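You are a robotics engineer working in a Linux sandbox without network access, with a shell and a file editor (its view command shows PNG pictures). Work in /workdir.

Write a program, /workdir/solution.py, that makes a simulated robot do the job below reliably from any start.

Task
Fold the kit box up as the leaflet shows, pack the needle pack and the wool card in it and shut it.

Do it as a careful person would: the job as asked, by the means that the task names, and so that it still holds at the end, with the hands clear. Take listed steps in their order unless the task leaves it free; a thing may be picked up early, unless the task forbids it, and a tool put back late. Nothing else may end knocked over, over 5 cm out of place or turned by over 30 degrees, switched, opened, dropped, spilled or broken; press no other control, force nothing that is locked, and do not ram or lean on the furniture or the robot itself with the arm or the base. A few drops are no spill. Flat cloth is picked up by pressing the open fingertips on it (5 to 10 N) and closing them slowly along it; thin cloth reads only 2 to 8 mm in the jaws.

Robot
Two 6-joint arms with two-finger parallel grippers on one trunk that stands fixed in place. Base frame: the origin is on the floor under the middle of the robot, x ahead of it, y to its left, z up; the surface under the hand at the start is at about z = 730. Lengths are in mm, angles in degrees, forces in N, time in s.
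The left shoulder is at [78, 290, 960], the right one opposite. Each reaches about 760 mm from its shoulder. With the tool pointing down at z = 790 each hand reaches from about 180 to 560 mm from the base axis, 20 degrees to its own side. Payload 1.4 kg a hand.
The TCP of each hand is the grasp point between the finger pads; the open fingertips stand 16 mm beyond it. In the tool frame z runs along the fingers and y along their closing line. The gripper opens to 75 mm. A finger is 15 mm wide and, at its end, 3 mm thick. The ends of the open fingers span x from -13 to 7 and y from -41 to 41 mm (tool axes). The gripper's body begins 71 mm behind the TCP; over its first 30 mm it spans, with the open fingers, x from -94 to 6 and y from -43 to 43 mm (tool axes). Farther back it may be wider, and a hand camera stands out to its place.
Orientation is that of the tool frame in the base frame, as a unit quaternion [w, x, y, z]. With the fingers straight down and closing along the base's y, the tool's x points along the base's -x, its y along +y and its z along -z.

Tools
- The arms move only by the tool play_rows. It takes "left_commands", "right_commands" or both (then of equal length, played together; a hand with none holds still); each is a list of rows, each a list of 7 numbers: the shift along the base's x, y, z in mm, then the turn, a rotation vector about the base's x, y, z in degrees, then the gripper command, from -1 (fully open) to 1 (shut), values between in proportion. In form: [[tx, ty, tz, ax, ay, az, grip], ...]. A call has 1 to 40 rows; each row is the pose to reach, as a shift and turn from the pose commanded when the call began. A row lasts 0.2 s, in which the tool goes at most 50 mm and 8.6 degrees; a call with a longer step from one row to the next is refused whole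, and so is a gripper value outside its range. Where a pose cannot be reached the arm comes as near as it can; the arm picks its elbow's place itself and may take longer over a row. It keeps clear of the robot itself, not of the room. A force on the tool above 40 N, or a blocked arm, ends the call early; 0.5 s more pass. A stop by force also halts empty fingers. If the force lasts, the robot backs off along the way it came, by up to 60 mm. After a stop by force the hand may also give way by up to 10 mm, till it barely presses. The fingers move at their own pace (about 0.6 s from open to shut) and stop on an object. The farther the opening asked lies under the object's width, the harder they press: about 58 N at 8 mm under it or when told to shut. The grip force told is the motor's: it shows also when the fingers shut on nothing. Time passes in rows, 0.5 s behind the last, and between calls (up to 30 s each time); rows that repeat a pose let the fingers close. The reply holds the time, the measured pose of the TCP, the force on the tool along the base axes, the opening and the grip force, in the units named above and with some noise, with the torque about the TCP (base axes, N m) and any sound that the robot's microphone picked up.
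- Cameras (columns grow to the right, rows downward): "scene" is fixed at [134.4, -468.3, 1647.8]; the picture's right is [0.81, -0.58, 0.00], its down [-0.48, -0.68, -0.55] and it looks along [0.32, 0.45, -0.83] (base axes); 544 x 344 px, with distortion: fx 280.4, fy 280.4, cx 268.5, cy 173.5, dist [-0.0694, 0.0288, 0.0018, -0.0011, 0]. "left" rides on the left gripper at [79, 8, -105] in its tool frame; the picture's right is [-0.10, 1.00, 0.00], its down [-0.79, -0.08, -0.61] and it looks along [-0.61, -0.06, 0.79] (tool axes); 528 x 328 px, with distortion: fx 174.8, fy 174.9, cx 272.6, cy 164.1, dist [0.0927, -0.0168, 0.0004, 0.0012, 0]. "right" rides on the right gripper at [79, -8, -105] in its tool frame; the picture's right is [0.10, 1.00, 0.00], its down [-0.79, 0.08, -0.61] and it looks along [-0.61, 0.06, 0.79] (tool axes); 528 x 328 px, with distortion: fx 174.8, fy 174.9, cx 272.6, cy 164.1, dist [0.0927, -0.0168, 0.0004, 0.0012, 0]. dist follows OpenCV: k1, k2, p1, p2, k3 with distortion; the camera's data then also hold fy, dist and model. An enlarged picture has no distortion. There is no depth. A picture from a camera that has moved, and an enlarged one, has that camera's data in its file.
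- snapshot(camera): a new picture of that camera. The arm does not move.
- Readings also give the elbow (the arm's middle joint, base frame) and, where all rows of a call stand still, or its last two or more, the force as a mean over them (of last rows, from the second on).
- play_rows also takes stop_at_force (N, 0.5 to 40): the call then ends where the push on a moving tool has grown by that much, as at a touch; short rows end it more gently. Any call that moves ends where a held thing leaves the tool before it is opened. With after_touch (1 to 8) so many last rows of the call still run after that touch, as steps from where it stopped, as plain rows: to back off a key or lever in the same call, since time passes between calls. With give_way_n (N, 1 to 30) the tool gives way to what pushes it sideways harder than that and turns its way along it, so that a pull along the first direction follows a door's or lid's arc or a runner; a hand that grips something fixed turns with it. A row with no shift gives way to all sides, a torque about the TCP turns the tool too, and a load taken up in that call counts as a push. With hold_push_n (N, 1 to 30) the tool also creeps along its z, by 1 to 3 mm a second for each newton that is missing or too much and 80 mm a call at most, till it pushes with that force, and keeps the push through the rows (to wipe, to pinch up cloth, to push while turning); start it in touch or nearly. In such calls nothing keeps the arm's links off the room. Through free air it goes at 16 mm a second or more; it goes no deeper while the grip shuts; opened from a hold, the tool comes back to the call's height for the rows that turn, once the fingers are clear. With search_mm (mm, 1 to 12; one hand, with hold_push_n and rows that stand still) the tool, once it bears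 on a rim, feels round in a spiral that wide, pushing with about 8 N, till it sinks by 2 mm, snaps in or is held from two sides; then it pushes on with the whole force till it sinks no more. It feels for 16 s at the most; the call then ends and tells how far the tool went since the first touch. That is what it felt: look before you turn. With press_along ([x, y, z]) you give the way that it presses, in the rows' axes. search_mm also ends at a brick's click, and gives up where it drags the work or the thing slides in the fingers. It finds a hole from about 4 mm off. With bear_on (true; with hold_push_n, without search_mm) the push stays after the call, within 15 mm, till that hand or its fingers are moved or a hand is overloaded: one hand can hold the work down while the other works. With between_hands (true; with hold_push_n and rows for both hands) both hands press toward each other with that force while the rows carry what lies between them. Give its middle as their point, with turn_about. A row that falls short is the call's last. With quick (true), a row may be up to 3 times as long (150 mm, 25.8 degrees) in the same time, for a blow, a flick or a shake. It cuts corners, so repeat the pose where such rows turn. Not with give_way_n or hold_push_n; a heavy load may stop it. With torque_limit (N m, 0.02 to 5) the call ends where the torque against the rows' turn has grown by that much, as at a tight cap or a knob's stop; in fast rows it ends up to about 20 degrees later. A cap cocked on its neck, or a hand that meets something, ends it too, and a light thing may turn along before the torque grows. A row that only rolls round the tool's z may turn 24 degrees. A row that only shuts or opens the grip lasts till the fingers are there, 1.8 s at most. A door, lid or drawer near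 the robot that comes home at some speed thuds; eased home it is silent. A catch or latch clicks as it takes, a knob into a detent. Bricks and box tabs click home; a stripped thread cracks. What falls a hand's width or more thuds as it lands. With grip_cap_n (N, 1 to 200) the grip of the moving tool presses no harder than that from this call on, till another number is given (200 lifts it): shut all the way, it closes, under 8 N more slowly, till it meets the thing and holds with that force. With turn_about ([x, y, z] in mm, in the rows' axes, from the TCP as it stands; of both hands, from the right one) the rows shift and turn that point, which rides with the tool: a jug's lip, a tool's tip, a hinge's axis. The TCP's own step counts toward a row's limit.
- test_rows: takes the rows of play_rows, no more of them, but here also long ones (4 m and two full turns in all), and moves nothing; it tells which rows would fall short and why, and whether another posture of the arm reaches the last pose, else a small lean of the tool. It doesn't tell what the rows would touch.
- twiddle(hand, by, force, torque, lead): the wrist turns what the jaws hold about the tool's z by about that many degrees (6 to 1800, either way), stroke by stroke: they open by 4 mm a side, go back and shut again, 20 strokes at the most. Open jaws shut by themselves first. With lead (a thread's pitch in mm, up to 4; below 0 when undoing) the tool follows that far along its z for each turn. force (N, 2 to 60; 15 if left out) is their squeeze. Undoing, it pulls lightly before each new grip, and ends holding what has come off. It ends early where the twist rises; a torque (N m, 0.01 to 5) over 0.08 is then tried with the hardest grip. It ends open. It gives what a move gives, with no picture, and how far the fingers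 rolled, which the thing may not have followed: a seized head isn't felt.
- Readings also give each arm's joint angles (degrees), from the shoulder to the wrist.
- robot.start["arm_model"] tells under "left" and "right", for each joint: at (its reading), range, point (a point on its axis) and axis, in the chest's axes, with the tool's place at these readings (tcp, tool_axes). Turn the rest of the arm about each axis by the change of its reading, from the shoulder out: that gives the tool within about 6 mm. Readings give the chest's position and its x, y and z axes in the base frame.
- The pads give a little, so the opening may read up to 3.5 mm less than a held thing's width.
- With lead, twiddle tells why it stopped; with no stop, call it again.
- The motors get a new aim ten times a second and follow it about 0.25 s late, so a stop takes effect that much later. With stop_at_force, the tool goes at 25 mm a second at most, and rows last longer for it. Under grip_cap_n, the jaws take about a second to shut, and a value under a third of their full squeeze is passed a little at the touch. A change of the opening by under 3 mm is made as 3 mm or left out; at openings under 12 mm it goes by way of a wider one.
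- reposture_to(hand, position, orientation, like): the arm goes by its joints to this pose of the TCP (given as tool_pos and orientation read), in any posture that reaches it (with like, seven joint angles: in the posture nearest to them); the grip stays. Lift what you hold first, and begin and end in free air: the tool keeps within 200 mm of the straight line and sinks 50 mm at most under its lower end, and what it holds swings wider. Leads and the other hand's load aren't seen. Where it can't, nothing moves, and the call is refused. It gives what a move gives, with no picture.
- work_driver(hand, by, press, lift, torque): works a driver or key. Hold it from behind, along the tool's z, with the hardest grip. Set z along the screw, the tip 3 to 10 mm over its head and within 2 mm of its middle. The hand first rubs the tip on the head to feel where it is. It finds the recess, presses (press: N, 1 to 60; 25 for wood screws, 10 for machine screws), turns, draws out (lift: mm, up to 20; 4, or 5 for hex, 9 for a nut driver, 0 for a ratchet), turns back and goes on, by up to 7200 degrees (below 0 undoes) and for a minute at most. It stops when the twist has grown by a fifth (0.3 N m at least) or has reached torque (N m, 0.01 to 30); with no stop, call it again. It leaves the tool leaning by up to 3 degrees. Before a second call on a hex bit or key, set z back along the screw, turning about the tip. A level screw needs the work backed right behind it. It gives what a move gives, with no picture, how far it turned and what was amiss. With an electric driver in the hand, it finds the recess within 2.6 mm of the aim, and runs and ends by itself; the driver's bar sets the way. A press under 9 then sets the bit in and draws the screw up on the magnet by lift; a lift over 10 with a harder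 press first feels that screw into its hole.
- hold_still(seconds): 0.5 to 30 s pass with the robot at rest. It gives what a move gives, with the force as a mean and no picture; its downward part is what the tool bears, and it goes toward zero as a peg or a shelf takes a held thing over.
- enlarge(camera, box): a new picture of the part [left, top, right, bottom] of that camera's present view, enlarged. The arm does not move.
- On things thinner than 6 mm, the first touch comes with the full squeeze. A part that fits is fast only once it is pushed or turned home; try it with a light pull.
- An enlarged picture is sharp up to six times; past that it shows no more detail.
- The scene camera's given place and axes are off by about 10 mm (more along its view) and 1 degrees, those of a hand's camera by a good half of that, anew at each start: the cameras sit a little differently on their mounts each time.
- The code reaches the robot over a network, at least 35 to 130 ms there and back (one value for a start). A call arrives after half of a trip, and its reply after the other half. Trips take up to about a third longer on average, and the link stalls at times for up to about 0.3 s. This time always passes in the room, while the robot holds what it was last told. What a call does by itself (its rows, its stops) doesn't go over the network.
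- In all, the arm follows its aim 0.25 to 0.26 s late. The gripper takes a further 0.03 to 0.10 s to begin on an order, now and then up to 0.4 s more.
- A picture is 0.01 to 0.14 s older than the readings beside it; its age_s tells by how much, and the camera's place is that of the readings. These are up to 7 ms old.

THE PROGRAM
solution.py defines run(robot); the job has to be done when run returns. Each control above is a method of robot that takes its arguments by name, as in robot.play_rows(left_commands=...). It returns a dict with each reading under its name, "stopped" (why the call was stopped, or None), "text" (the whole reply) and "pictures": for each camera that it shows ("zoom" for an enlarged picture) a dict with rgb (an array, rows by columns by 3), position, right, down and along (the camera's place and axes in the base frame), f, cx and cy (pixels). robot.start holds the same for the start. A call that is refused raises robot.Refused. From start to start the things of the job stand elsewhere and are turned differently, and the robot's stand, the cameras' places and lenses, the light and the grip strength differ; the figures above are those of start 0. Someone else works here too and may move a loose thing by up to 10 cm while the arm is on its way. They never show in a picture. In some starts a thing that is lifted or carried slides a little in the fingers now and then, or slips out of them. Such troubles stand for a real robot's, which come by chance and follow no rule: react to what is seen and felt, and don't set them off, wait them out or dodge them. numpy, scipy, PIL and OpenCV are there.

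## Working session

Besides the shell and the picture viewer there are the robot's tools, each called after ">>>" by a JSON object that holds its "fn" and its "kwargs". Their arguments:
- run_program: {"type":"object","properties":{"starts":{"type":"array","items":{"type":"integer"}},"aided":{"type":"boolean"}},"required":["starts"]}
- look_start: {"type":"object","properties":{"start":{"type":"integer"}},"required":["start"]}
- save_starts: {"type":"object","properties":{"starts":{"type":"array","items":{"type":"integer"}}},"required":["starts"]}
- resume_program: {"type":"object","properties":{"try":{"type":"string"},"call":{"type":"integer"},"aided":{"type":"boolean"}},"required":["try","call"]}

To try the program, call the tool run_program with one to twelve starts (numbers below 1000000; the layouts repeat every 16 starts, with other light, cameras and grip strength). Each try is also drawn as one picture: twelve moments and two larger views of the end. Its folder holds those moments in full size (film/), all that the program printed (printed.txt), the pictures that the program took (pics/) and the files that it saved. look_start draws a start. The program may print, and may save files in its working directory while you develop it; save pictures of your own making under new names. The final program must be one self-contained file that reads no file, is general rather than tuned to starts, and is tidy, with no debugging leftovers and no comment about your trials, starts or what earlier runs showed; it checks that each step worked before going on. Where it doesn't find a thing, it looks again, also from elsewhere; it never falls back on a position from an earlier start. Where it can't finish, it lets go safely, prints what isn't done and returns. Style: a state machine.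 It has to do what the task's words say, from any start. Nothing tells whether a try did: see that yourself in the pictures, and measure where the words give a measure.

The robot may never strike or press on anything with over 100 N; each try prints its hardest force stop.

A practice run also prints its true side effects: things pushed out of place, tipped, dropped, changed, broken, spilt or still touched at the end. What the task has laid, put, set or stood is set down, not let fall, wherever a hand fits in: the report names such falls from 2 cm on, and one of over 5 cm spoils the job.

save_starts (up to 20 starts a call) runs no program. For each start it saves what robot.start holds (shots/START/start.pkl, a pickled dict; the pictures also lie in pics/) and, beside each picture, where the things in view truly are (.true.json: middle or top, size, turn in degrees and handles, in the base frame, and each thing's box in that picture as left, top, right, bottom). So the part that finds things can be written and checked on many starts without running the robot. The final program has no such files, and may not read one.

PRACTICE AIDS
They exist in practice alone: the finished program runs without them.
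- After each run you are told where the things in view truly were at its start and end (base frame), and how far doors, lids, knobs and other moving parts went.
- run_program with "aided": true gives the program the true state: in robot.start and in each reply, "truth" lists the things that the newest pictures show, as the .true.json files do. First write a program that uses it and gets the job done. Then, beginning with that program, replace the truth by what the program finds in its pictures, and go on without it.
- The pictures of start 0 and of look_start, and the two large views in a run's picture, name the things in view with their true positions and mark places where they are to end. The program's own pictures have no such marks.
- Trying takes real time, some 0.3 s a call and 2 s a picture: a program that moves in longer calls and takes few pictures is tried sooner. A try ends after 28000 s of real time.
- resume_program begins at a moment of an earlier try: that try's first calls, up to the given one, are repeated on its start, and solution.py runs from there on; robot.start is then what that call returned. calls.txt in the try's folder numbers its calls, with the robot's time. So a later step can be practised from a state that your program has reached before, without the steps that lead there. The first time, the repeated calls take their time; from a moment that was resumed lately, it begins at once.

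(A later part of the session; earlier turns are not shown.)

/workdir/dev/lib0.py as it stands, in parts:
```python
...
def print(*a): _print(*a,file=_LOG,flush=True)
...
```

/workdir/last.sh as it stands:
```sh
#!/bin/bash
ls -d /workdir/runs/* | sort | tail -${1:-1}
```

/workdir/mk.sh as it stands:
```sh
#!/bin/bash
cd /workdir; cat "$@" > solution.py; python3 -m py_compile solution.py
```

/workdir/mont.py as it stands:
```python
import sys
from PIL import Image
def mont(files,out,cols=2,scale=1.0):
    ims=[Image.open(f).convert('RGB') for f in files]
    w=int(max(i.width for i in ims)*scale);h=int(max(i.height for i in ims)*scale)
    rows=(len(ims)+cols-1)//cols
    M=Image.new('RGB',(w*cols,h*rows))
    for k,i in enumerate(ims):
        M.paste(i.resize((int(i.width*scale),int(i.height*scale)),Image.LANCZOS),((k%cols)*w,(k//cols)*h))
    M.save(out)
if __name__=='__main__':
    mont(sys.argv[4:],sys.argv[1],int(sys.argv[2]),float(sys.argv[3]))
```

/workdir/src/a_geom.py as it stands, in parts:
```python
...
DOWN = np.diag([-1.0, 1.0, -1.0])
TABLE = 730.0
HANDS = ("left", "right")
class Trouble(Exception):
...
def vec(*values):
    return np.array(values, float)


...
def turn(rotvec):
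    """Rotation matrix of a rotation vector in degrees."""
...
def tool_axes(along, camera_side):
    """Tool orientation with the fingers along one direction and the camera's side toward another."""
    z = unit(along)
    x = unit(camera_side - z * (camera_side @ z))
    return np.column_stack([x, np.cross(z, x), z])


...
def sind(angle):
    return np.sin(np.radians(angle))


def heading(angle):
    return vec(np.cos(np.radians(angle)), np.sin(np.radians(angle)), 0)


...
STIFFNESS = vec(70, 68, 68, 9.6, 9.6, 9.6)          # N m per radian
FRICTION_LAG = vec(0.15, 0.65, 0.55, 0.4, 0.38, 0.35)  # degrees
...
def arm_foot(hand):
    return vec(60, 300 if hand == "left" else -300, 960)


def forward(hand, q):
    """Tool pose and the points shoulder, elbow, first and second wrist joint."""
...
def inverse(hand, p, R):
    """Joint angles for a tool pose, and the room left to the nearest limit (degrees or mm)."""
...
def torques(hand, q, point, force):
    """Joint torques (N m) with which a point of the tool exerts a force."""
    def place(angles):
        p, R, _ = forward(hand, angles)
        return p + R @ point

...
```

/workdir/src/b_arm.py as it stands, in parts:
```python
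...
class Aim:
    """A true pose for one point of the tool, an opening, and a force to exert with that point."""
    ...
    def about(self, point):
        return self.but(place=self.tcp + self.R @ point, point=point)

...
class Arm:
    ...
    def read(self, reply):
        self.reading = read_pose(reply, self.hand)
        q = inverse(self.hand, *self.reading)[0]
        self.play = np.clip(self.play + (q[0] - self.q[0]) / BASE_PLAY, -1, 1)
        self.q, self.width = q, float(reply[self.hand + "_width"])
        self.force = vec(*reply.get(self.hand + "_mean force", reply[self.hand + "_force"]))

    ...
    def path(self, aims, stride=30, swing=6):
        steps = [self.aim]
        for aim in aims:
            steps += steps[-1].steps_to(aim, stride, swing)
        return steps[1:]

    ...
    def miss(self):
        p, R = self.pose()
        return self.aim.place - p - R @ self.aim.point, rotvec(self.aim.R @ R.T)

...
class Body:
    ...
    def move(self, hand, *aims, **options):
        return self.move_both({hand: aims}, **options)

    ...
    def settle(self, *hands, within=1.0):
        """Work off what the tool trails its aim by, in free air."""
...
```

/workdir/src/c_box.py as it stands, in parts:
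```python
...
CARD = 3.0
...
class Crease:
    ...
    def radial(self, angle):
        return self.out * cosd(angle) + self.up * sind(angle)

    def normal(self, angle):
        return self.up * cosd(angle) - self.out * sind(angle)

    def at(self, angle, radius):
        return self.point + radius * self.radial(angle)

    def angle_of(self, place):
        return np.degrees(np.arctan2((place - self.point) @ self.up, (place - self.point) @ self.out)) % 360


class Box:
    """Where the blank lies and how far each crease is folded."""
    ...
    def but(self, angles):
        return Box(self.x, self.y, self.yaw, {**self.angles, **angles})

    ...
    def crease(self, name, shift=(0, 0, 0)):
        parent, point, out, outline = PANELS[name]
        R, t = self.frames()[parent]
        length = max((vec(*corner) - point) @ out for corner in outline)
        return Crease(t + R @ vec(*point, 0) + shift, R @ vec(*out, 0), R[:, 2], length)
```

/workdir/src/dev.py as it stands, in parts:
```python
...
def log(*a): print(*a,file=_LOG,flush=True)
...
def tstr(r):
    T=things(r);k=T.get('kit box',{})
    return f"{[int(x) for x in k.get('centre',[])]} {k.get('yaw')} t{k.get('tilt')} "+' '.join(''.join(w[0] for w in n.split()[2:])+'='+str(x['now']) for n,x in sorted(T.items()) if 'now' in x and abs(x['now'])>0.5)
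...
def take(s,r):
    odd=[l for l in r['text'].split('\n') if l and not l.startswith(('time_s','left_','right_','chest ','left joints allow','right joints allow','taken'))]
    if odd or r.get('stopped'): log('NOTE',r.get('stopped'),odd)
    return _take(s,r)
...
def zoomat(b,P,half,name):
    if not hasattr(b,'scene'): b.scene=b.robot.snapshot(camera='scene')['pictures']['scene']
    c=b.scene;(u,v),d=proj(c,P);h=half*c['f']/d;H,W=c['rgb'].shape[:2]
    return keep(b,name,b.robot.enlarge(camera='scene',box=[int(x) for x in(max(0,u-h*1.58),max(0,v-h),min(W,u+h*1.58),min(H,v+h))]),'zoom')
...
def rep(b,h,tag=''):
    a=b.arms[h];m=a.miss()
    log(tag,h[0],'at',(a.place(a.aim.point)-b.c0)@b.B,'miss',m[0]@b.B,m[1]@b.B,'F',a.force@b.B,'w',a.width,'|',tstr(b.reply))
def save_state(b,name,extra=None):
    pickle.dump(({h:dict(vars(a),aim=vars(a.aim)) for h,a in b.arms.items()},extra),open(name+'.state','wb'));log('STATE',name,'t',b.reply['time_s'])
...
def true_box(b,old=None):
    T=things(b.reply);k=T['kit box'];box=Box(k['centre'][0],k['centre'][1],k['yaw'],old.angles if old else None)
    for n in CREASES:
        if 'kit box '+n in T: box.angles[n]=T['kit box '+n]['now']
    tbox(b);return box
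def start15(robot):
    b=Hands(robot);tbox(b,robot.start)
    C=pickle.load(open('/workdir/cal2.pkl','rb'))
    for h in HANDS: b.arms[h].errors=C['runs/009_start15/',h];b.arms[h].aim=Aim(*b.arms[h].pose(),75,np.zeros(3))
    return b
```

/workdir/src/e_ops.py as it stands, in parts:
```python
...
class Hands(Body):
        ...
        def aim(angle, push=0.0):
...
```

View /workdir/v/a.png

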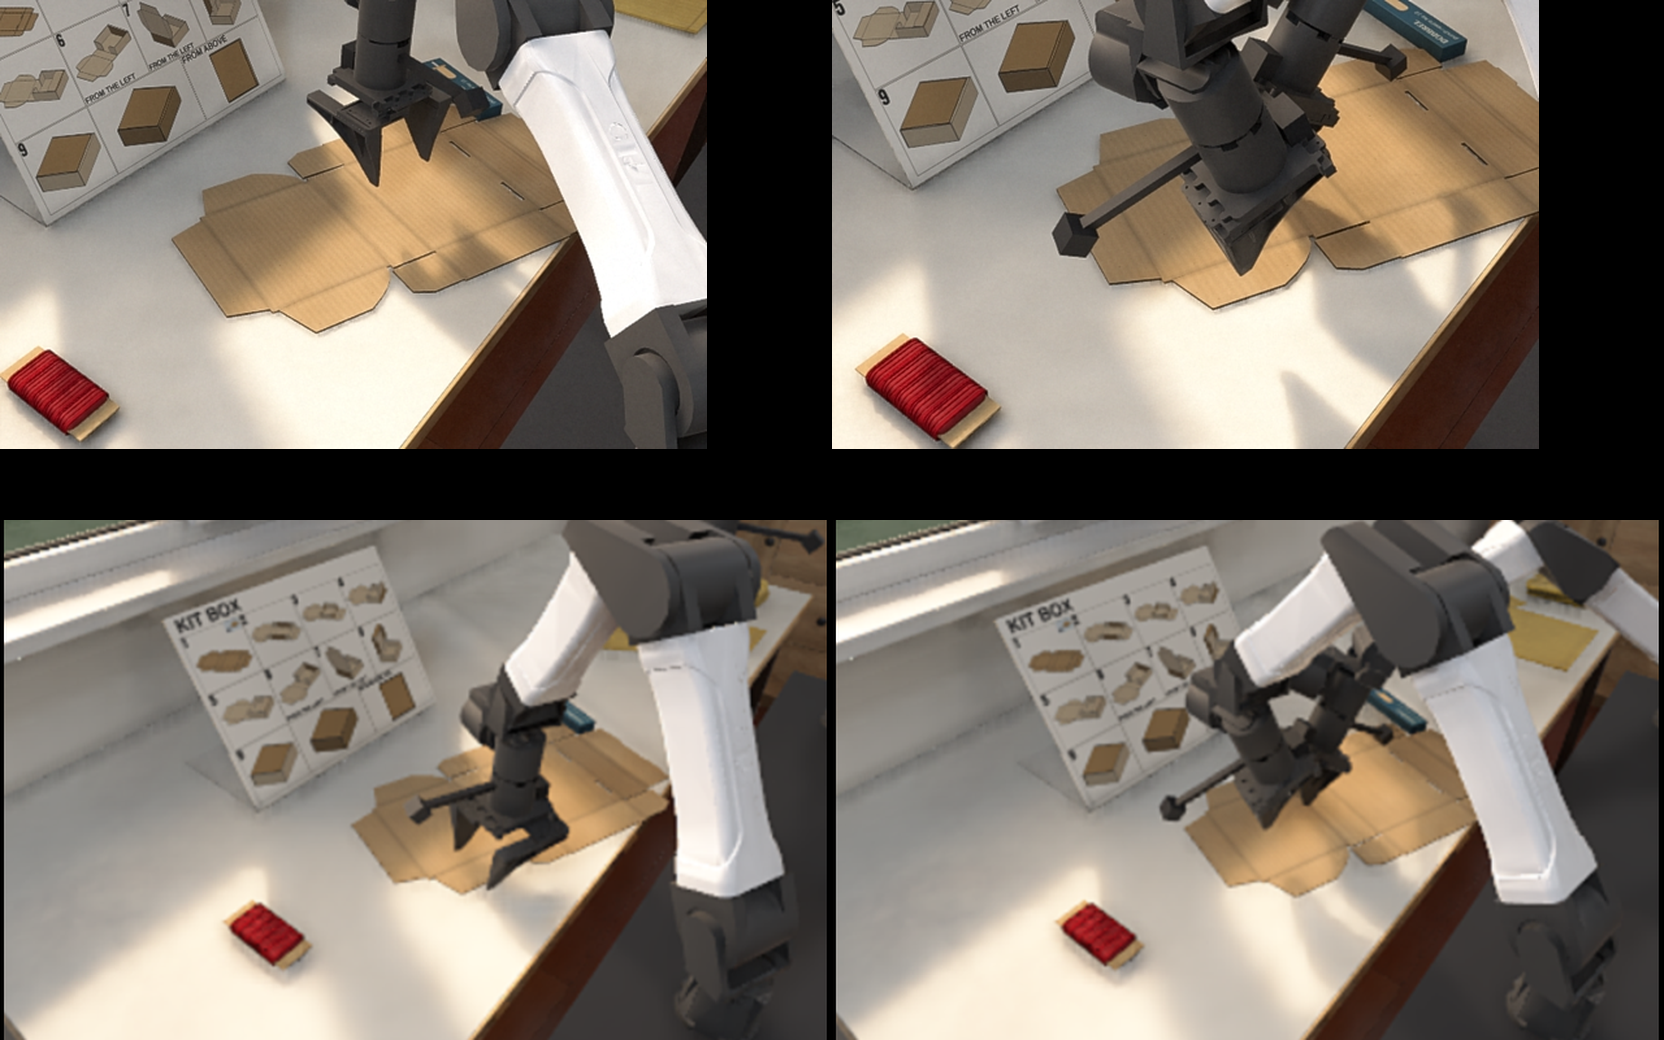

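```bash
cd /workdir && python3 - <<'E'
import json
t=json.load(open('start0/pics/000_scene.true.json')) if __import__('os').path.exists('start0/pics/000_scene.true.json') else json.load(open(__import__('glob').glob('shots/0/pics/*scene.true.json')[0]))
T=t['things'] if isinstance(t,dict) else t
for x in T[:6]: print(json.dumps(x)[:420])
print([x['name'] for x in T])
E
cat > dev/plan.py <<'E'
import sys;sys.path.insert(0,'/workdir')
exec(open('/workdir/src/a_geom.py').read());exec(open('/workdir/src/b_arm.py').read());exec(open('/workdir/src/c_box.py').read())
np.set_printoptions(precision=1,suppress=True,linewidth=220)
def roomof(h,aim): return inverse(h,aim.tcp,aim.R)[1]
def astride(cr,roll,tilt,side):
    e=np.cross(cr.up,cr.out)*side
    R=turn(np.cross(cr.up,e)*tilt)@tool_axes(-cr.up,e)
    return turn(np.cross(cr.up,cr.out)*roll)@R
def twistroom(h,box,name,angles,tilts=(-15,0,15,30),shifts=(0,)):
    best=(-999,)
    for s in(1,-1):
        for t in tilts:
            for sh in shifts:
                cr=box.crease(name);cr.point=cr.point+sh*np.cross(cr.up,cr.out)
                r=min(roomof(h,Aim(cr.at(a,cr.length-15) if a>0 else cr.at(0,cr.length),astride(cr,90-a if a>0 else 45,t,s))) for a in angles)
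                if r>best[0]: best=(r,s,t,sh)
    return best
E
cat > t7.py <<'E'
exec(open('/workdir/dev/plan.py').read())
for name,ang in(('right side',(0,45,90,135)),('left side',(0,45,90,135))):
  for h in HANDS:
    print(name,h)
    for yaw in(-45,-30,-15,0,15,30,45):
        print(f'{yaw:4d}',' | '.join(' '.join(f'{min(99,max(-9,twistroom(h,Box(x,y,yaw),name,ang,(0,30),(-40,40))[0])):3.0f}' for y in(-200,-100,0,100,200)) for x in(280,330,380,430)))
E
python3 t7.py
```

```text
{"name": "kit box", "centre": [518.0, 38.0, 731.0], "size": [173.0, 153.0, 3.0], "yaw": 3.0, "tilt": 0, "foot_top_z": [730.0, 733.0], "box": [244, 142, 304, 190]}
{"name": "needle pack", "centre": [576.0, -267.0, 740.0], "size": [135.0, 36.0, 20.0], "yaw": -43.0, "tilt": 0, "foot_top_z": [730.0, 750.0], "box": [319, 205, 359, 221]}
{"name": "kit box inside", "top": [518.0, 39.0, 733.0], "size": [146.0, 116.0], "yaw": 3.0}
{"name": "wool card", "centre": [592.0, 423.0, 739.0], "size": [110.0, 51.0, 18.0], "yaw": 131.0, "tilt": 0, "foot_top_z": [730.0, 748.0], "box": [226, 95, 251, 107]}
{"name": "kit box left back ear", "centre": [401.0, 133.0, 731.0], "handles": [[410.0, 156.0, 731.0]], "moves": "turns", "axis": [1.0, 0.05, 0.0], "pivot": [402.0, 105.0, 731.0], "now": 0.0, "shut_open": [90.0, 0.0], "box": [229, 155, 244, 170]}
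{"name": "kit box left lid wing", "centre": [406.0, 235.0, 731.0], "handles": [[390.0, 246.0, 731.0]], "moves": "turns", "axis": [-0.05, 1.0, 0.0], "pivot": [426.0, 232.0, 731.0], "now": 0.0, "shut_open": [90.0, 0.0], "box": [214, 135, 237, 155]}
['kit box', 'needle pack', 'kit box inside', 'wool card', 'kit box left back ear', 'kit box left lid wing', 'kit box left side', 'thread reel', 'kit box back wall', 'kit box lid', 'kit box left front ear', 'kit box lid flap', 'yellow t-shirt', 'kit box front wall', 'kit box right lid wing', 'kit box right back ear']
right side left
 -45  -9  -9  -9  -9  -9 |  -9  -9  -9  -9  -9 |  -9  -9  -9  -9  -9 |  -9  -9  -9  -9  -9
 -30  -9  -9  -9  -9  -9 |  -9  -9  -9  -9  -9 |  -9  -9  -9  -9  -9 |  -9  -9  -9  -9  -9
 -15  -9  -9  -9  -9  -9 |  -9  -9  -9  -9  -9 |  -9  -9  -9  -9  -9 |  -9  -9  -9  -9  -9
   0  -9  -9  -9  -9  -9 |  -9  -9  -9  -9  -9 |  -9  -9  -9  -9  -9 |  -9  -9  -9  -9  -9
  15  -9  11  15   6  -3 |  -9  -9  -9  -9  -9 |  -9  -9  -9  -9  -9 |  -9  -9  -9  -9  -9
  30  38  37  36  27   9 |  18  36  31  16  -2 |  -9  -2   8  -9  -9 |  -9  -9  -9  -9  -9
  45  36  38  37  34  14 |  37  39  36  36  20 |  39  38  36  29   9 |  16  37  36  18  -9
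right side right
 -45  14  34  37  38  36 |  20  36  36  39  37 |   9  29  36  38  39 |  -9  18  36  37  16
 -30   9  27  36  37  38 |  -2  16  31  36  18 |  -9  -9   8  -2  -9 |  -9  -9  -9  -9  -9
 -15  -3   6  15  11  -9 |  -9  -9  -9  -9  -9 |  -9  -9  -9  -9  -9 |  -9  -9  -9  -9  -9
   0  -9  -9  -9  -9  -9 |  -9  -9  -9  -9  -9 |  -9  -9  -9  -9  -9 |  -9  -9  -9  -9  -9
  15  -9  -9  -9  -9  -9 |  -9  -9  -9  -9  -9 |  -9  -9  -9  -9  -9 |  -9  -9  -9  -9  -9
  30  -9  -9  -9  -9  -9 |  -9  -9  -9  -9  -9 |  -9  -9  -9  -9  -9 |  -9  -9  -9  -9  -9
  45  -9  -9  -9  -9  -9 |  -9  -9  -9  -9  -9 |  -9  -9  -9  -9  -9 |  -9  -9  -9  -9  -9
left side left
 -45  -9  -9  -7  -5  16 |  -9  -9  -9   0  11 |  -9  -9  -9  -7   7 |  -9  -9  -9  -9  10
 -30  -9  -8  -3   6   1 |  -9  -9  -6   0   3 |  -9  -9  -9  -9   0 |  -9  -9  -9  -9  -8
 -15  -9  18  16  10   5 |  -9   1  11   2  -3 |  -9  -9  -6  -6  -3 |  -9  -9  -9  -9  -9
   0  36  36  33  19  20 |   8  32  32  10  11 |  -9  15  16  11  -0 |  -9  -9  -1   0  -8
  15  39  39  37  27  23 |  39  37  36  24  16 |  22  36  36  26   8 |  -9  32  29  21  10
  30  -9  36  36  38  29 |  -2  37  38  36  24 |   3  38  38  36  20 |   4  39  37  36  25
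  45  -9  -2  36  36  35 |  -9   7  36  36  33 |  -9  12  37  37  36 |  -9  12  38  38  36
left side right
 -45  35  36  36  -2  -9 |  33  36  36   7  -9 |  36  37  37  12  -9 |  36  38  38  12  -9
 -30  29  38  36  36  -9 |  24  36  38  37  -2 |  20  36  38  38   3 |  25  36  37  39   4
 -15  23  27  37  39  39 |  16  24  36  37  39 |   8  26  36  36  22 |  10  21  29  32  -9
   0  20  19  33  36  36 |  11  10  32  32   8 |  -0  11  16  15  -9 |  -8   0  -1  -9  -9
  15   5  10  16  18  -9 |  -3   2  11   1  -9 |  -3  -6  -6  -9  -9 |  -9  -9  -9  -9  -9
  30   1   6  -3  -8  -9 |   3   0  -6  -9  -9 |   0  -9  -9  -9  -9 |  -8  -9  -9  -9  -9
  45  16  -5  -7  -9  -9 |  11   0  -9  -9  -9 |   7  -7  -9  -9  -9 |  10  -9  -9  -9  -9
```

```bash
cd /workdir && cat >> dev/plan.py <<'E'
def balls(hand,aim,q=None):
    q=inverse(hand,aim.tcp,aim.R)[0] if q is None else q
    p,R,(sh,el,wr,ce)=forward(hand,q);w=(aim.width or 0)/2
    T=[(0,s*(w+2),10,7) for s in(1,-1)]+[(-10,s*(w+4),-12,16) for s in(1,-1)]+[(x,s*(w+10),-48,22) for s in(1,-1) for x in(-14,-50)]+[(x,s*25,-86,28) for s in(1,-1) for x in(-18,-70)]+[(-44,0,-125,38),(79,0,-105,25),(40,0,-100,12)]
    T=np.array(T,float);C=[*(p+T[:,:3]@R.T),ce,wr]+[wr+(el-wr)*t for t in(.25,.5,.75,1)]
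    return np.array(C),np.r_[T[:,3],42,42,36,36,36,45]
def gap(a,b): 
    D=np.linalg.norm(a[0][:,None]-b[0],axis=2)-a[1][:,None]-b[1];i=np.unravel_index(D.argmin(),D.shape);return D[i],i
E
cat > t7.py <<'E'
exec(open('/workdir/dev/plan.py').read())
def leaning(camera_side, lean, toward=None):
    toward = camera_side if toward is None else toward
    return turn(np.cross(Z, toward) * lean) @ tool_axes(-Z, camera_side)
box=Box(397,-43,-21)
print(gap(balls('left',Aim(box.place(-130,260,110),leaning(box.back,25),0)),balls('right',Aim(box.place(15.8,129,19),leaning(-box.back,30),0))))
E
python3 t7.py; sed -n 24,34p runs/019_start15/calls.txt | cut -c1-200; grep -n blocked runs/019_start15/calls.txt | cut -c1-200; python3 mont.py v/a.png 2 1.5 runs/019_start15/film/04_60s.png runs/019_start15/film/11_303s.png
```

```text
(np.float64(108.42549264418034), (np.int64(5), np.int64(9)))
24 38.7 s play_rows
25 39.9 s play_rows
26 41.3 s play_rows
27 42.4 s play_rows
28 43.2 s play_rows
29 44.0 s play_rows
30 44.8 s play_rows
31 45.8 s play_rows
32 47.6 s play_rows
33 48.9 s play_rows
34 54.5 s play_rows
```

```bash
cd /workdir && cat > src/e_ops.py <<'E'


# ---------------------------------------------------------------- handling the card

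def fingertip(R, toward, width):
    """The tool point at the end of the pad of the finger that lies toward a direction."""
    return vec(0, np.sign(R[:, 1] @ toward) * width / 2, 16)


def leaning(camera_side, lean, toward=None):
    """The tool pointing down, with its wrist leant toward a direction (by default the camera's side)."""
    toward = camera_side if toward is None else toward
    return turn(np.cross(Z, toward) * lean) @ tool_axes(-Z, camera_side)


def astride(crease, roll, tilt, camera_side):
    """The tool with its jaws across a crease, leant out over the flap by roll and along the crease by tilt."""
    along = np.cross(Z, crease.out)
    return turn(along * roll) @ leaning(along * np.sign(along @ camera_side), tilt)


def lowest(R, width):
    """The lowest corner of the fingertips."""
    return min((vec(x, y, 16) for x in (-6, 6) for y in (-width / 2 - 3, width / 2 + 3)), key=lambda p: R[2] @ p)


def bulk(hand, aim):
    """Balls (x, y, z, radius) that cover the hand and the forearm."""
    half = aim.width / 2
    tool = [(x, side * y, z, radius) for side in (1, -1) for x, y, z, radius in (
        (0, half + 2, 10, 7), (-10, half + 4, -12, 16), (-14, half + 10, -48, 22), (-50, half + 10, -48, 22),
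        (-18, 25, -86, 28), (-70, 25, -86, 28))]
    tool = vec(*tool, (-44, 0, -125, 38), (79, 0, -105, 25), (40, 0, -100, 12))
    tool[:, :3] = aim.tcp + tool[:, :3] @ aim.R.T
    _, elbow, wrist, centre = forward(hand, inverse(hand, aim.tcp, aim.R)[0])[2]
    return vec(*tool, (*centre, 42), *[(*(wrist + (elbow - wrist) * t), 40) for t in (0, 0.25, 0.5, 0.75, 1)])


def gap(one, two):
    return np.min(np.linalg.norm(one[:, None, :3] - two[:, :3], axis=2) - one[:, None, 3] - two[:, 3])


def other(hand):
    return HANDS[1 - HANDS.index(hand)]


class Hands(Body):
    def travel(self, hand, aim, height=TABLE + 110):
        """Up, across and down to an aim."""
        here = self.arms[hand].aim.about(aim.point).but(force=(0, 0, 0))
        self.move(hand, here.but(Z * max(0, height - here.place[2])), aim.but(Z * max(0, height - aim.place[2])), aim,
                  stride=40, swing=7)

    def press(self, hand, aim, force):
        """Come down on the card and bear on it."""
        self.travel(hand, aim.but(8 * Z))
        self.settle(hand, within=2)
        self.move(hand, aim.but(-3 * Z), aim.but(force=-force * Z), stride=6)

    def lift(self, hand, by=40):
        arm = self.arms[hand]
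        self.move(hand, arm.aim.but(force=(0, 0, 0)), arm.aim.but(by * Z, force=(0, 0, 0)))

    def best_hold(self, hand, places, work):
        """The way to bear on one of these places that keeps the hand farthest from the other one's work."""
        busy = np.vstack([bulk(other(hand), aim) for aim in work])
        home = np.degrees(np.arctan2(*(arm_foot(hand) - places[0])[1::-1]))
        options = []
        for place in places:
            for side in range(-90, 91, 30):
                for lean in (0, 15, 30):
                    R = leaning(heading(home + side), lean)
                    aim = Aim(place, R, 0, vec(6 * (lean > 0), 0, 16))
                    room = self.arms[hand].room([aim, aim.but(90 * Z)])
                    if room > 8:
                        options.append((min(gap(bulk(hand, aim), busy), 60) + 0.3 * min(room, 30), aim))
        score, aim = max(options, key=lambda option: option[0])
        log('hold', hand, round(score), (aim.place - self.c0) @ self.B, aim.R[:, 2])
        return aim
E
python3 - <<'E'
import re
s=open('/workdir/src/dev.py').read()
s=s.replace("'right joints allow','taken')","'right joints allow','taken','stops so far')")
s=s.replace("log('NOTE',r.get('stopped'),odd)","log('NOTE',r.get('stopped'),[o[:150] for o in odd if not o.startswith('stopped')])")
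open('/workdir/src/dev.py','w').write(s)
E
cat > dev/e9.py <<'E'
def run(robot):
    b=start15(robot);box=true_box(b)
    h='right';arm=b.arms[h];name='left side'
    cr=box.crease(name,-30*box.back);cam=-box.back
    def start(cr,roll,tilt,w):
        R=astride(cr,roll,tilt,cam);return Aim(cr.at(0,cr.length+7)-1.5*Z,R,w,lowest(R,w) if roll>0 else vec(6,np.sign(R[:,1]@cr.out)*(w/2+1),16))
    hold=b.best_hold('left',[box.place(u,v,3) for u in(-40,0,40) for v in(40,65,100)],[start(cr,r,t,w) for r,t,w in((0,0,75),(45,0,30),(0,30,0))])
    b.move('left',Aim([300,300,950],DOWN));b.travel(h,start(cr,45,0,0).but(40*Z),900);b.press('left',hold,15);rep(b,'left')
    for roll,tilt,w in((45,0,30),(30,0,30),(15,0,40),(15,25,40),(4,25,60),(45,0,0),(25,25,0),(0,25,0)):
      for F in(3,6):
        box=true_box(b,box);cr=box.crease(name,-30*box.back);a=start(cr,roll,tilt,w)
        b.travel(h,a.but(6*Z),TABLE+20);b.settle(h,within=1.5)
        b.move(h,a.but(-2*Z,force=-1*Z),a.but(-5*cr.out-2*Z,force=-1*Z-F*cr.out),stride=4)
        p0=(arm.place(a.point)-b.c0)@b.B;a0=true_box(b,box).angles[name]
        b.move(h,a.but(-5*cr.out+9*Z,force=1.2*Z-F*cr.out),stride=4)
        log(roll,tilt,w,F,'pushed',p0,a0,'risen',(arm.place(a.point)-b.c0)@b.B,tstr(b.reply))
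        b.move(h,a.but(10*Z),a.but(10*Z+12*cr.out))
        if true_box(b,box).angles[name]>1.5:
            R=leaning(cam,10);b.press(h,Aim(cr.at(0,cr.length-12),R,0),4);b.lift(h,20);log('  flat',tstr(b.reply))
E
./mk.sh src/a_geom.py src/b_arm.py src/c_box.py src/e_ops.py src/dev.py dev/e9.py
```

```text
(no output)
```

>>> {"fn": "run_program", "kwargs": {"starts": [15], "aided": true}}

```text
start 15: the program ran to its end; ended at 130 s after 112 calls; force stops 1, the hardest at 40 N; side effects: kit box back is still touched; picture: runs/020_start15/film.png
truly, at the start (base frame, mm): kit box middle [443.0, 50.0, 731.0], turned -23.0 degrees; needle pack middle [490.0, -221.0, 740.0], turned -45.0 degrees; kit box inside top [443.0, 52.0, 733.0], turned -23.0 degrees; wool card middle [515.0, 435.0, 739.0], turned -1.0 degrees; kit box left back ear middle [379.0, 187.0, 731.0], turned to 0.0 degrees (shut 90.0, open 0.0); kit box left lid wing middle [427.0, 276.0, 731.0], turned to 0.0 degrees (shut 90.0, open 0.0); kit box back wall middle [482.0, 144.0, 731.0], turned to -0.0 degrees (shut 90.0, open 0.0); kit box left side middle [339.0, 93.0, 731.0], turned to -0.0 degrees (shut 90.0, open 0.0); kit box lid middle [520.0, 234.0, 731.0], turned to 0.0 degrees (shut 90.0, open 0.0); kit box left front ear middle [300.0, -1.0, 731.0], turned to -0.0 degrees (shut 90.0, open 0.0); kit box inner wall middle [381.0, -97.0, 731.0], turned to -0.0 degrees (shut 90.0, open 0.0); kit box wall top middle [392.0, -71.0, 731.0], turned to -0.0 degrees (shut 90.0, open 0.0); kit box front wall middle [403.0, -44.0, 731.0], turned to -0.0 degrees (shut 90.0, open 0.0); kit box lid flap middle [556.0, 319.0, 731.0], turned to 0.0 degrees (shut 90.0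, open 0.0); kit box right back ear middle [585.0, 100.0, 731.0], turned to 0.0 degrees (shut 90.0, open 0.0); kit box right lid wing middle [615.0, 197.0, 731.0], turned to 0.0 degrees (shut 90.0, open 0.0)
truly, at the end (base frame, mm): kit box middle [506.0, 26.0, 731.0], turned 5.0 degrees; needle pack middle [498.0, -227.0, 740.0], turned -49.0 degrees; kit box inside top [506.0, 27.0, 733.0], turned 5.0 degrees; wool card middle [515.0, 435.0, 739.0], turned -1.0 degrees; kit box back wall middle [498.0, 128.0, 731.0], turned to -0.0 degrees (shut 90.0, open 0.0); kit box left side middle [394.0, 17.0, 732.0], turned to 1.1 degrees (shut 90.0, open 0.0); kit box right back ear middle [609.0, 136.0, 732.0], turned to 0.9 degrees (shut 90.0, open 0.0); kit box left front ear middle [402.0, -86.0, 732.0], turned to -0.0 degrees (shut 90.0, open 0.0); kit box lid middle [490.0, 224.0, 731.0], turned to 0.0 degrees (shut 90.0, open 0.0); kit box right lid wing middle [591.0, 236.0, 732.0], turned to 0.2 degrees (shut 90.0, open 0.0); kit box right side middle [618.0, 35.0, 732.0], turned to 0.1 degrees (shut 90.0, open 0.0); kit box left back ear middle [386.0, 118.0, 732.0], turned to 0.9 degrees (shut 90.0, open 0.0); kit box left lid wing middle [388.0, 219.0, 732.0], turned to 0.0 degrees (shut 90.0, open 0.0); kit box front wall middle [514.0, -76.0, 732.0], turned to 0.0 degrees (shut 90.0, open 0.0); kit box lid flap middle [482.0, 316.0, 731.0], turned to 0.0 degrees (shut 90.0, open 0.0); kit box wall top middle [516.0, -105.0, 732.0], turned to -0.0 degrees (shut 90.0, open 0.0)
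truly, parts that move: kit box left back ear turns from 90 (shut) to 0 (open) degrees: 0 at the start, 0 to 3.2 on the way, 0.9 at the end; kit box left lid wing turns from 90 (shut) to 0 (open) degrees: 0 at the start, 0 to 0 on the way, 0 at the end; kit box back wall turns from 90 (shut) to 0 (open) degrees: -0 at the start, -0 to 3.6 on the way, -0 at the end; kit box left side turns from 90 (shut) to 0 (open) degrees: -0 at the start, -0 to 3.2 on the way, 1.1 at the end; kit box lid turns from 90 (shut) to 0 (open) degrees: 0 at the start, 0 to 0.1 on the way, 0 at the end; kit box left front ear turns from 90 (shut) to 0 (open) degrees: -0 at the start, -0 to -0 on the way, -0 at the end; kit box inner wall turns from 90 (shut) to 0 (open) degrees: -0 at the start, -0 to -0 on the way, -0 at the end; kit box wall top turns from 90 (shut) to 0 (open) degrees: -0 at the start, -0.1 to -0 on the way, -0 at the end
```

```bash
cd /workdir && cut -c1-200 $(./last.sh)/log.txt | head -50
```

```text
hold left 53 [ 40. 100.   3.] [ 0.  -0.5 -0.9]
 l at [34.8 99.5 -1.9] miss [5.2 0.5 4.9] [-0.  -1.3 -0.5] F [ 1.9 -0.1 12.9] w 0.0 | [443, 50, 731] -23.0 t0 
45 0 30 3 pushed [-134.9  -29.7    0.1] 0.0 risen [-123.6  -34.1   12.3] [444, 48, 731] -22.0 t0 
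45 0 30 6 pushed [-114.5  -32.5    8.5] 0.0 risen [-110.1  -39.    19.9] [444, 48, 731] -22.0 t0 
30 0 30 3 pushed [-136.2  -30.6   -0.7] 0.1 risen [-121.4  -30.2   15. ] [445, 47, 731] -21.0 t0 
30 0 30 6 pushed [-128.9  -34.1   -0.5] 0.1 risen [-113.8  -28.7   19.5] [451, 41, 731] -17.0 t0 
15 0 40 3 pushed [-138.2  -27.    -0.4] -0.0 risen [-121.7  -23.    16.8] [451, 40, 731] -17.0 t0 ls=0.6
15 0 40 6 pushed [-123.5  -26.2    2.8] -0.0 risen [-106.6  -19.5   23.4] [455, 37, 731] -15.0 t0 
15 25 40 3 pushed [-137.5  -29.7   -1.1] -0.0 risen [-137.2  -28.8    9.7] [455, 37, 736] -15.0 t4 bw=3.6 lbe=3.2 ls=3.2 rbe=3.4
15 25 40 6 pushed [-135.4  -30.9   -1.1] 0.8 risen [-130.2  -35.5    7.8] [459, 35, 736] -13.0 t3 bw=3.1 lbe=2.8 ls=2.8 rbe=2.9
4 25 60 3 pushed [-136.8  -33.    -1.6] 0.9 risen [-136.1  -32.4    6.6] [459, 35, 735] -13.0 t3 bw=3.0 lbe=2.7 ls=2.5 rbe=2.8
4 25 60 6 pushed [-132.9  -33.8   -1.2] 0.7 risen [-99.2 -17.6  25.1] [465, 31, 731] -10.0 t0 lbe=1.1 ls=0.7 rbe=1.1
NOTE None ["right hand out of reach, approached as far as the arm can: row 2 (row 2: the arm would meet the robot's body; short by 8.0 mm and 0.0 degrees)"]
45 0 0 3 pushed [-146.1  -30.8    1.7] 0.7 risen [-129.4  -32.2   12.1] [465, 31, 731] -10.0 t0 lbe=1.1 ls=0.7 rbe=1.1
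45 0 0 6 pushed [-121.9  -29.9    8.5] 0.7 risen [-117.3  -28.4   29.8] [465, 31, 731] -10.0 t0 lbe=1.1 ls=0.7 rbe=1.1
25 25 0 3 pushed [-137.6  -33.8   -1.5] 0.3 risen [-124.4  -23.5   21.4] [466, 31, 731] -9.0 t0 lbe=1.1 rbe=1.1
NOTE stopped in row 4 (right hand): the force on the tool passed its limit at 40 N (the readings are from after the stop); the commanded pose is now the measured one []
25 25 0 6 pushed [-126.8  -33.9    0.6] 0.1 risen [-130.2   -4.4   25.1] [481, 23, 732] -2.0 t0 lbe=1.0 rbe=1.1
0 25 0 3 pushed [-134.6  -33.7   -1. ] 0.3 risen [-120.   -19.3   20.4] [492, 23, 731] 1.0 t0 lbe=1.0 rbe=1.0
0 25 0 6 pushed [-95.4 -20.4  13.6] 1.1 risen [-100.2   -9.7   35.3] [506, 26, 731] 5.0 t0 lbe=0.9 ls=1.1 rbe=0.9
```

```bash
cd /workdir && cat >> src/e_ops.py <<'E'

    def stroke(self, crease, R, start, stiffness):
        """The aims by which the outer finger's pad carries a flap from where it stands to each angle."""
        depth = np.clip(crease.length * sind(start) - 1, 0, 15)
        slope = crease.angle_of(crease.point - R[:, 2])
        point = fingertip(R, crease.out, 26) + vec(6, 0, 0)

        def aim(angle, push=1.0):
            place = crease.at(angle, crease.length) - CARD / 2 * crease.normal(angle) \
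                - depth * crease.radial(max(angle, slope))
            radius = crease.length - (depth if angle > slope else 0)
            torque = stiffness * min(4 * (angle - start), 35 + 1.65 * angle)
            grip = 4.2 * np.clip((slope - angle) / 50, 0, 1)
            force = crease.normal(angle) * torque / radius - crease.radial(angle) * grip
            return Aim(place, R, 26, point, force * push)

        return aim

    def carry(self, hand, crease, R, start, top, stiffness=1.0, wait=0):
        arm = self.arms[hand]
        aim = self.stroke(crease, R, start, stiffness)
        first = aim(start, 0)
        self.travel(hand, first.but(7 * crease.out + 6 * Z), TABLE + 20 + crease.length * sind(start))
        self.settle(hand, within=1.5)
        down = -2.5 * Z if start < 12 else 0 * Z
        self.move(hand, first.but(7 * crease.out + down), first.but(down), aim(start).but(down), stride=7)
        rep(self, hand, 'engaged')
        angles = np.linspace(start, top, int((top - start) / 10) + 2)[1:]
        for k in range(0, len(angles), 4):
            self.move(hand, *[aim(angle) for angle in angles[k:k + 4]])
            rep(self, hand, round(angles[k:k + 4][-1]))
        if wait:
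            self.take(self.robot.hold_still(seconds=wait))
            rep(self, hand, 'held')
        rest = 0.5 * top
        self.move(hand, *[aim(angle, 0.4) for angle in np.arange(top - 15, rest + 10, -15)],
                  aim(min(top, rest + 10), 0).but(14 * crease.out))
        self.move(hand, arm.aim.but(25 * Z + 10 * crease.out))
        log('  free', tstr(self.reply))
E
cat > dev/e10.py <<'E'
def run(robot):
    b=start15(robot);box=true_box(b)
    h='right';arm=b.arms[h];name='left side'
    cr=box.crease(name,-35*box.back);R=astride(cr,8,25,-box.back)
    hold=b.best_hold('left',[box.place(u,v,3) for u in(-40,-20) for v in(45,60)],[b.stroke(cr,R,20,1)(a) for a in(20,60,100,135)])
    b.move('left',Aim([300,300,950],DOWN));b.travel(h,b.stroke(cr,R,0,1)(0,0).but(60*Z),900);b.press('left',hold,18);rep(b,'left')
    for top in(28,70,135):
      for k in range(3):
        box=true_box(b,box);a0=box.angles[name]
        b.carry(h,box.crease(name,-35*box.back),R,max(a0,0),top,wait=20*(top>100))
        if true_box(b,box).angles[name]>top*.2: break
      else: return
    save_state(b,'side')
    # ear
    name='left front ear';R=leaning(-box.back,25)
    for top,wait in((90,0),(135,0),(135,20),(155,0),(175,0),(175,20)):
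        box=true_box(b,box);cr=box.crease(name);a0=box.angles[name]
        up=np.cross(cr.out,cr.up);up*=np.sign(up[2])
        def aim(a,push=1.):
            n=cr.normal(a);half=1.5+13*abs(n@box.back)+4.5*abs(n@box.away)
            t=46/147*min(4*(a-a0),35+1.65*a)
            return Aim(cr.at(a,34)+7*up-n*half,R,0,force=n*t/34*push)
        b.travel(h,aim(a0,0).but(-8*cr.normal(a0)),TABLE+75);b.settle(h,within=1.5)
        angles=np.linspace(a0,top,int((top-a0)/10)+2)
        for k in range(0,len(angles),6):
            b.move(h,*[aim(a) for a in angles[k:k+6]]);rep(b,h,round(angles[k:k+6][-1]))
        if wait: b.take(robot.hold_still(seconds=wait));rep(b,h,'held')
        if top==175 and wait: zoomat(b,box.place(-60,-60,30),120,'z0')
        b.move(h,*[aim(a,.3) for a in np.arange(top-15,top*.5,-15)]);b.lift(h);log('  free',tstr(b.reply))
E
./mk.sh src/a_geom.py src/b_arm.py src/c_box.py src/e_ops.py src/dev.py dev/e10.py
```

```text
(no output)
```

>>> {"fn": "run_program", "kwargs": {"starts": [15], "aided": true}}

```text
start 15: the program ran to its end; ended at 32 s after 25 calls; force stops 0; side effects: kit box is still touched; picture: runs/021_start15/film.png
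truly, at the start (base frame, mm): kit box middle [443.0, 50.0, 731.0], turned -23.0 degrees; needle pack middle [490.0, -221.0, 740.0], turned -45.0 degrees; kit box inside top [443.0, 52.0, 733.0], turned -23.0 degrees; wool card middle [515.0, 435.0, 739.0], turned -1.0 degrees; kit box left back ear middle [379.0, 187.0, 731.0], turned to 0.0 degrees (shut 90.0, open 0.0); kit box left lid wing middle [427.0, 276.0, 731.0], turned to 0.0 degrees (shut 90.0, open 0.0); kit box back wall middle [482.0, 144.0, 731.0], turned to -0.0 degrees (shut 90.0, open 0.0); kit box left side middle [339.0, 93.0, 731.0], turned to -0.0 degrees (shut 90.0, open 0.0); kit box lid middle [520.0, 234.0, 731.0], turned to 0.0 degrees (shut 90.0, open 0.0); kit box left front ear middle [300.0, -1.0, 731.0], turned to -0.0 degrees (shut 90.0, open 0.0); kit box inner wall middle [381.0, -97.0, 731.0], turned to -0.0 degrees (shut 90.0, open 0.0); kit box wall top middle [392.0, -71.0, 731.0], turned to -0.0 degrees (shut 90.0, open 0.0); kit box front wall middle [403.0, -44.0, 731.0], turned to -0.0 degrees (shut 90.0, open 0.0); kit box lid flap middle [556.0, 319.0, 731.0], turned to 0.0 degrees (shut 90.0, open 0.0); kit box right back ear middle [585.0, 100.0, 731.0], turned to 0.0 degrees (shut 90.0, open 0.0); kit box right lid wing middle [615.0, 197.0, 731.0], turned to 0.0 degrees (shut 90.0, open 0.0)
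truly, at the end (base frame, mm): kit box middle [443.0, 50.0, 731.0], turned -23.0 degrees; needle pack middle [490.0, -221.0, 740.0], turned -45.0 degrees; kit box inside top [443.0, 52.0, 733.0], turned -23.0 degrees; wool card middle [515.0, 435.0, 739.0], turned -1.0 degrees; kit box back wall middle [482.0, 144.0, 731.0], turned to 0.1 degrees (shut 90.0, open 0.0); kit box left side middle [339.0, 93.0, 732.0], turned to 0.5 degrees (shut 90.0, open 0.0); kit box left front ear middle [300.0, -1.0, 732.0], turned to -0.0 degrees (shut 90.0, open 0.0); kit box left back ear middle [379.0, 187.0, 732.0], turned to 0.1 degrees (shut 90.0, open 0.0); kit box right back ear middle [585.0, 101.0, 732.0], turned to 0.1 degrees (shut 90.0, open 0.0); kit box lid middle [520.0, 234.0, 732.0], turned to -0.1 degrees (shut 90.0, open 0.0); kit box right side middle [546.0, 7.0, 732.0], turned to 0.0 degrees (shut 90.0, open 0.0); kit box left lid wing middle [427.0, 276.0, 731.0], turned to 0.0 degrees (shut 90.0, open 0.0); kit box front wall middle [403.0, -44.0, 732.0], turned to -0.0 degrees (shut 90.0, open 0.0); kit box wall top middle [392.0, -71.0, 732.0], turned to -0.0 degrees (shut 90.0, open 0.0); kit box right lid wing middle [614.0, 198.0, 732.0], turned to -0.0 degrees (shut 90.0, open 0.0); kit box inner wall middle [381.0, -97.0, 732.0], turned to -0.0 degrees (shut 90.0, open 0.0)
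truly, parts that move: kit box left back ear turns from 90 (shut) to 0 (open) degrees: 0 at the start, 0 to 0.1 on the way, 0.1 at the end; kit box left lid wing turns from 90 (shut) to 0 (open) degrees: 0 at the start, 0 to 0 on the way, 0 at the end; kit box back wall turns from 90 (shut) to 0 (open) degrees: -0 at the start, -0 to 0.1 on the way, 0.1 at the end; kit box left side turns from 90 (shut) to 0 (open) degrees: -0 at the start, -0 to 0.5 on the way, 0.5 at the end; kit box lid turns from 90 (shut) to 0 (open) degrees: 0 at the start, -0.1 to 0 on the way, -0.1 at the end; kit box left front ear turns from 90 (shut) to 0 (open) degrees: -0 at the start, -0 to -0 on the way, -0 at the end; kit box inner wall turns from 90 (shut) to 0 (open) degrees: -0 at the start, -0 to -0 on the way, -0 at the end; kit box wall top turns from 90 (shut) to 0 (open) degrees: -0 at the start, -0 to -0 on the way, -0 at the end
```

```bash
cd /workdir && cut -c1-200 $(./last.sh)/log.txt | head -60
```

```text
hold left 14 [-20.  60.   3.] [ 0.  0. -1.]
 l at [-20.6  59.6  -1.9] miss [0.6 0.4 4.9] [ 0.8 -0.3 -0.7] F [ 2.7  0.1 16. ] w 0.0 | [443, 50, 731] -23.0 t0 
engaged r at [-134.4  -35.3   -0.8] miss [-3.1  0.3 -1.6] [0.3 0.8 0. ] F [-4.6 -2.6  1. ] w 26.4 | [443, 50, 731] -23.0 t0 
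28 r at [-105.7  -35.8   24.1] miss [-26.5   0.8  -0. ] [-0.2  4.   2.2] F [ 0.1  1.1 -0.1] w 26.1 | [443, 50, 731] -23.0 t0 
  free [443, 50, 731] -23.0 t0 
engaged r at [-134.3  -32.7    1.1] miss [-3.2 -2.3 -3.3] [-0.3  0.6  0.2] F [-4.4 -1.1 -0.1] w 26.4 | [443, 50, 731] -23.0 t0 
28 r at [-104.3  -34.9   25.1] miss [-27.9  -0.1  -1. ] [-0.5  4.1  2.1] F [-0.2  0.3 -1.5] w 26.1 | [443, 50, 731] -23.0 t0 
  free [443, 50, 731] -23.0 t0 
engaged r at [-134.1  -34.6   -0.4] miss [-3.4 -0.4 -1.8] [-0.3  0.3  0.3] F [-4.  -1.8  0.4] w 26.4 | [443, 50, 731] -23.0 t0 
28 r at [-104.6  -36.8   25.8] miss [-27.6   1.8  -1.7] [-0.6  3.5  2.3] F [-1.1 -2.   0.1] w 26.1 | [443, 50, 731] -23.0 t0 
  free [443, 50, 731] -23.0 t0 
```

```bash
cd /workdir && cat >> src/dev.py <<'E'
def exerted(arm):
    """force from joint deflection"""
    qc=inverse(arm.hand,*arm.command)[0];t=np.radians(qc-arm.q-FRICTION_LAG*arm.drift)*STIFFNESS
    J=np.array([torques(arm.hand,arm.q,arm.aim.point,e) for e in np.eye(3)]).T
    w=np.array([1,.4,.4,2,2,2.])
    return np.linalg.lstsq(J*w[:,None],t*w,rcond=None)[0]
E
cat > dev/e11.py <<'E'
def run(robot):
    b=start15(robot);box=true_box(b)
    h='right';arm=b.arms[h];name='left side'
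    cr=box.crease(name,-45*box.back);R=astride(cr,0,0,-box.back)
    b.move('left',Aim([300,300,950],DOWN));b.travel(h,b.stroke(cr,R,0,1)(0,0).but(60*Z),900)
    b.press('left',Aim(box.place(-10,60,3),leaning(box.back,20),0),20);rep(b,'left')
    for tag,P in(('card',box.place(-90,-60,3)),('table',box.place(-160,-100,0))):
        a=Aim(P,R,0);b.press(h,a,8)
        for s in(1,-1):
            b.move(h,arm.aim.but(s*(60 if s>0 else 110)*-box.back*(1 if tag=='table' else 1)*.9),stride=12)
            log(tag,'F',arm.force@b.B,'defl',exerted(arm)@b.B,'at',(arm.place()-b.c0)@b.B,tstr(b.reply))
        b.move(h,Aim(arm.place()+20*Z,R,0))
    for roll,tilt,w in((3,0,75),(5,0,40),(12,0,30),(20,0,30),(8,12,30),(8,25,30),(15,25,30),(8,-12,30)):
      for N in(3,6):
        box=true_box(b,box);cr=box.crease(name,-45*box.back);R=astride(cr,roll,tilt,-box.back)
        pt=fingertip(R,cr.out,w)+vec(6*np.sign(tilt),0,0)
        def aim(a): return Aim(cr.at(a,cr.length)-1.5*cr.normal(a),R,w,pt,-N*cr.radial(a)+cr.normal(a)*.078*a)
        a=aim(0).but(force=(0,0,0))
        b.travel(h,a.but(6*Z+6*cr.out),TABLE+20);b.settle(h,within=1.5)
        b.move(h,a.but(-2*Z+6*cr.out),a.but(force=-2.5*Z),aim(0).but(force=-2.5*Z-(N+1)*cr.out),stride=7)
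        out=[(arm.place(pt)-b.c0)@b.B,exerted(arm)@b.B]
        for ang in(5,10,15):
            b.move(h,aim(ang));t=true_box(b,box).angles[name];out.append(f'{t}@{arm.place(pt)[2]-TABLE:.1f}')
            if arm.miss()[0]@cr.out>12: break
        log(roll,tilt,w,N,*out)
        b.move(h,a.but(14*Z+3*cr.out),a.but(14*Z+12*cr.out))
        if true_box(b,box).angles[name]>.7: b.press(h,Aim(cr.at(0,cr.length-12),R,0),4);b.lift(h,20);log('  flat',tstr(b.reply))
E
./mk.sh src/a_geom.py src/b_arm.py src/c_box.py src/e_ops.py src/dev.py dev/e11.py
```

```text
(no output)
```

>>> {"fn": "run_program", "kwargs": {"starts": [15], "aided": true}}

```text
start 15: the program ran to its end; ended at 151 s after 136 calls; force stops 0; side effects: none; picture: runs/022_start15/film.png
truly, at the start (base frame, mm): kit box middle [443.0, 50.0, 731.0], turned -23.0 degrees; needle pack middle [490.0, -221.0, 740.0], turned -45.0 degrees; kit box inside top [443.0, 52.0, 733.0], turned -23.0 degrees; wool card middle [515.0, 435.0, 739.0], turned -1.0 degrees; kit box left back ear middle [379.0, 187.0, 731.0], turned to 0.0 degrees (shut 90.0, open 0.0); kit box left lid wing middle [427.0, 276.0, 731.0], turned to 0.0 degrees (shut 90.0, open 0.0); kit box back wall middle [482.0, 144.0, 731.0], turned to -0.0 degrees (shut 90.0, open 0.0); kit box left side middle [339.0, 93.0, 731.0], turned to -0.0 degrees (shut 90.0, open 0.0); kit box lid middle [520.0, 234.0, 731.0], turned to 0.0 degrees (shut 90.0, open 0.0); kit box left front ear middle [300.0, -1.0, 731.0], turned to -0.0 degrees (shut 90.0, open 0.0); kit box inner wall middle [381.0, -97.0, 731.0], turned to -0.0 degrees (shut 90.0, open 0.0); kit box wall top middle [392.0, -71.0, 731.0], turned to -0.0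 degrees (shut 90.0, open 0.0); kit box front wall middle [403.0, -44.0, 731.0], turned to -0.0 degrees (shut 90.0, open 0.0); kit box lid flap middle [556.0, 319.0, 731.0], turned to 0.0 degrees (shut 90.0, open 0.0); kit box right back ear middle [585.0, 100.0, 731.0], turned to 0.0 degrees (shut 90.0, open 0.0); kit box right lid wing middle [615.0, 197.0, 731.0], turned to 0.0 degrees (shut 90.0, open 0.0)
truly, at the end (base frame, mm): kit box middle [641.0, 32.0, 732.0], turned 5.0 degrees; needle pack middle [490.0, -221.0, 740.0], turned -45.0 degrees; kit box inside top [641.0, 34.0, 733.0], turned 5.0 degrees; wool card middle [515.0, 435.0, 739.0], turned -1.0 degrees; kit box left side middle [530.0, 23.0, 732.0], turned to 0.0 degrees (shut 90.0, open 0.0); kit box left front ear middle [538.0, -79.0, 732.0], turned to 0.0 degrees (shut 90.0, open 0.0); kit box left back ear middle [521.0, 124.0, 732.0], turned to -0.0 degrees (shut 90.0, open 0.0); kit box front wall middle [650.0, -70.0, 732.0], turned to -0.0 degrees (shut 90.0, open 0.0); kit box wall top middle [652.0, -99.0, 732.0], turned to 0.0 degrees (shut 90.0, open 0.0); kit box inner wall middle [655.0, -127.0, 732.0], turned to -0.0 degrees (shut 90.0, open 0.0); kit box back wall middle [633.0, 134.0, 732.0], turned to -0.0 degrees (shut 90.0, open 0.0); kit box left lid wing middle [523.0, 225.0, 732.0], turned to 0.0 degrees (shut 90.0, open 0.0); kit box right side middle [753.0, 42.0, 732.0], turned to 0.0 degrees (shut 90.0, open 0.0); kit box right front ear middle [762.0, -61.0, 732.0], turned to 0.1 degrees (shut 90.0, open 0.0); kit box lid middle [625.0, 231.0, 731.0], turned to 0.0 degrees (shut 90.0, open 0.0); kit box right back ear middle [744.0, 143.0, 732.0], turned to 0.1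 degrees (shut 90.0, open 0.0)
truly, parts that move: kit box left back ear turns from 90 (shut) to 0 (open) degrees: 0 at the start, 0 to 0.1 on the way, -0 at the end; kit box left lid wing turns from 90 (shut) to 0 (open) degrees: 0 at the start, 0 to 0 on the way, 0 at the end; kit box back wall turns from 90 (shut) to 0 (open) degrees: -0 at the start, -0.1 to -0 on the way, -0 at the end; kit box left side turns from 90 (shut) to 0 (open) degrees: -0 at the start, -0.1 to -0 on the way, 0 at the end; kit box lid turns from 90 (shut) to 0 (open) degrees: 0 at the start, 0 to 0.1 on the way, 0 at the end; kit box left front ear turns from 90 (shut) to 0 (open) degrees: -0 at the start, -0 to 0.1 on the way, 0 at the end; kit box inner wall turns from 90 (shut) to 0 (open) degrees: -0 at the start, -0 to -0 on the way, -0 at the end; kit box wall top turns from 90 (shut) to 0 (open) degrees: -0 at the start, -0 to -0 on the way, 0 at the end
```

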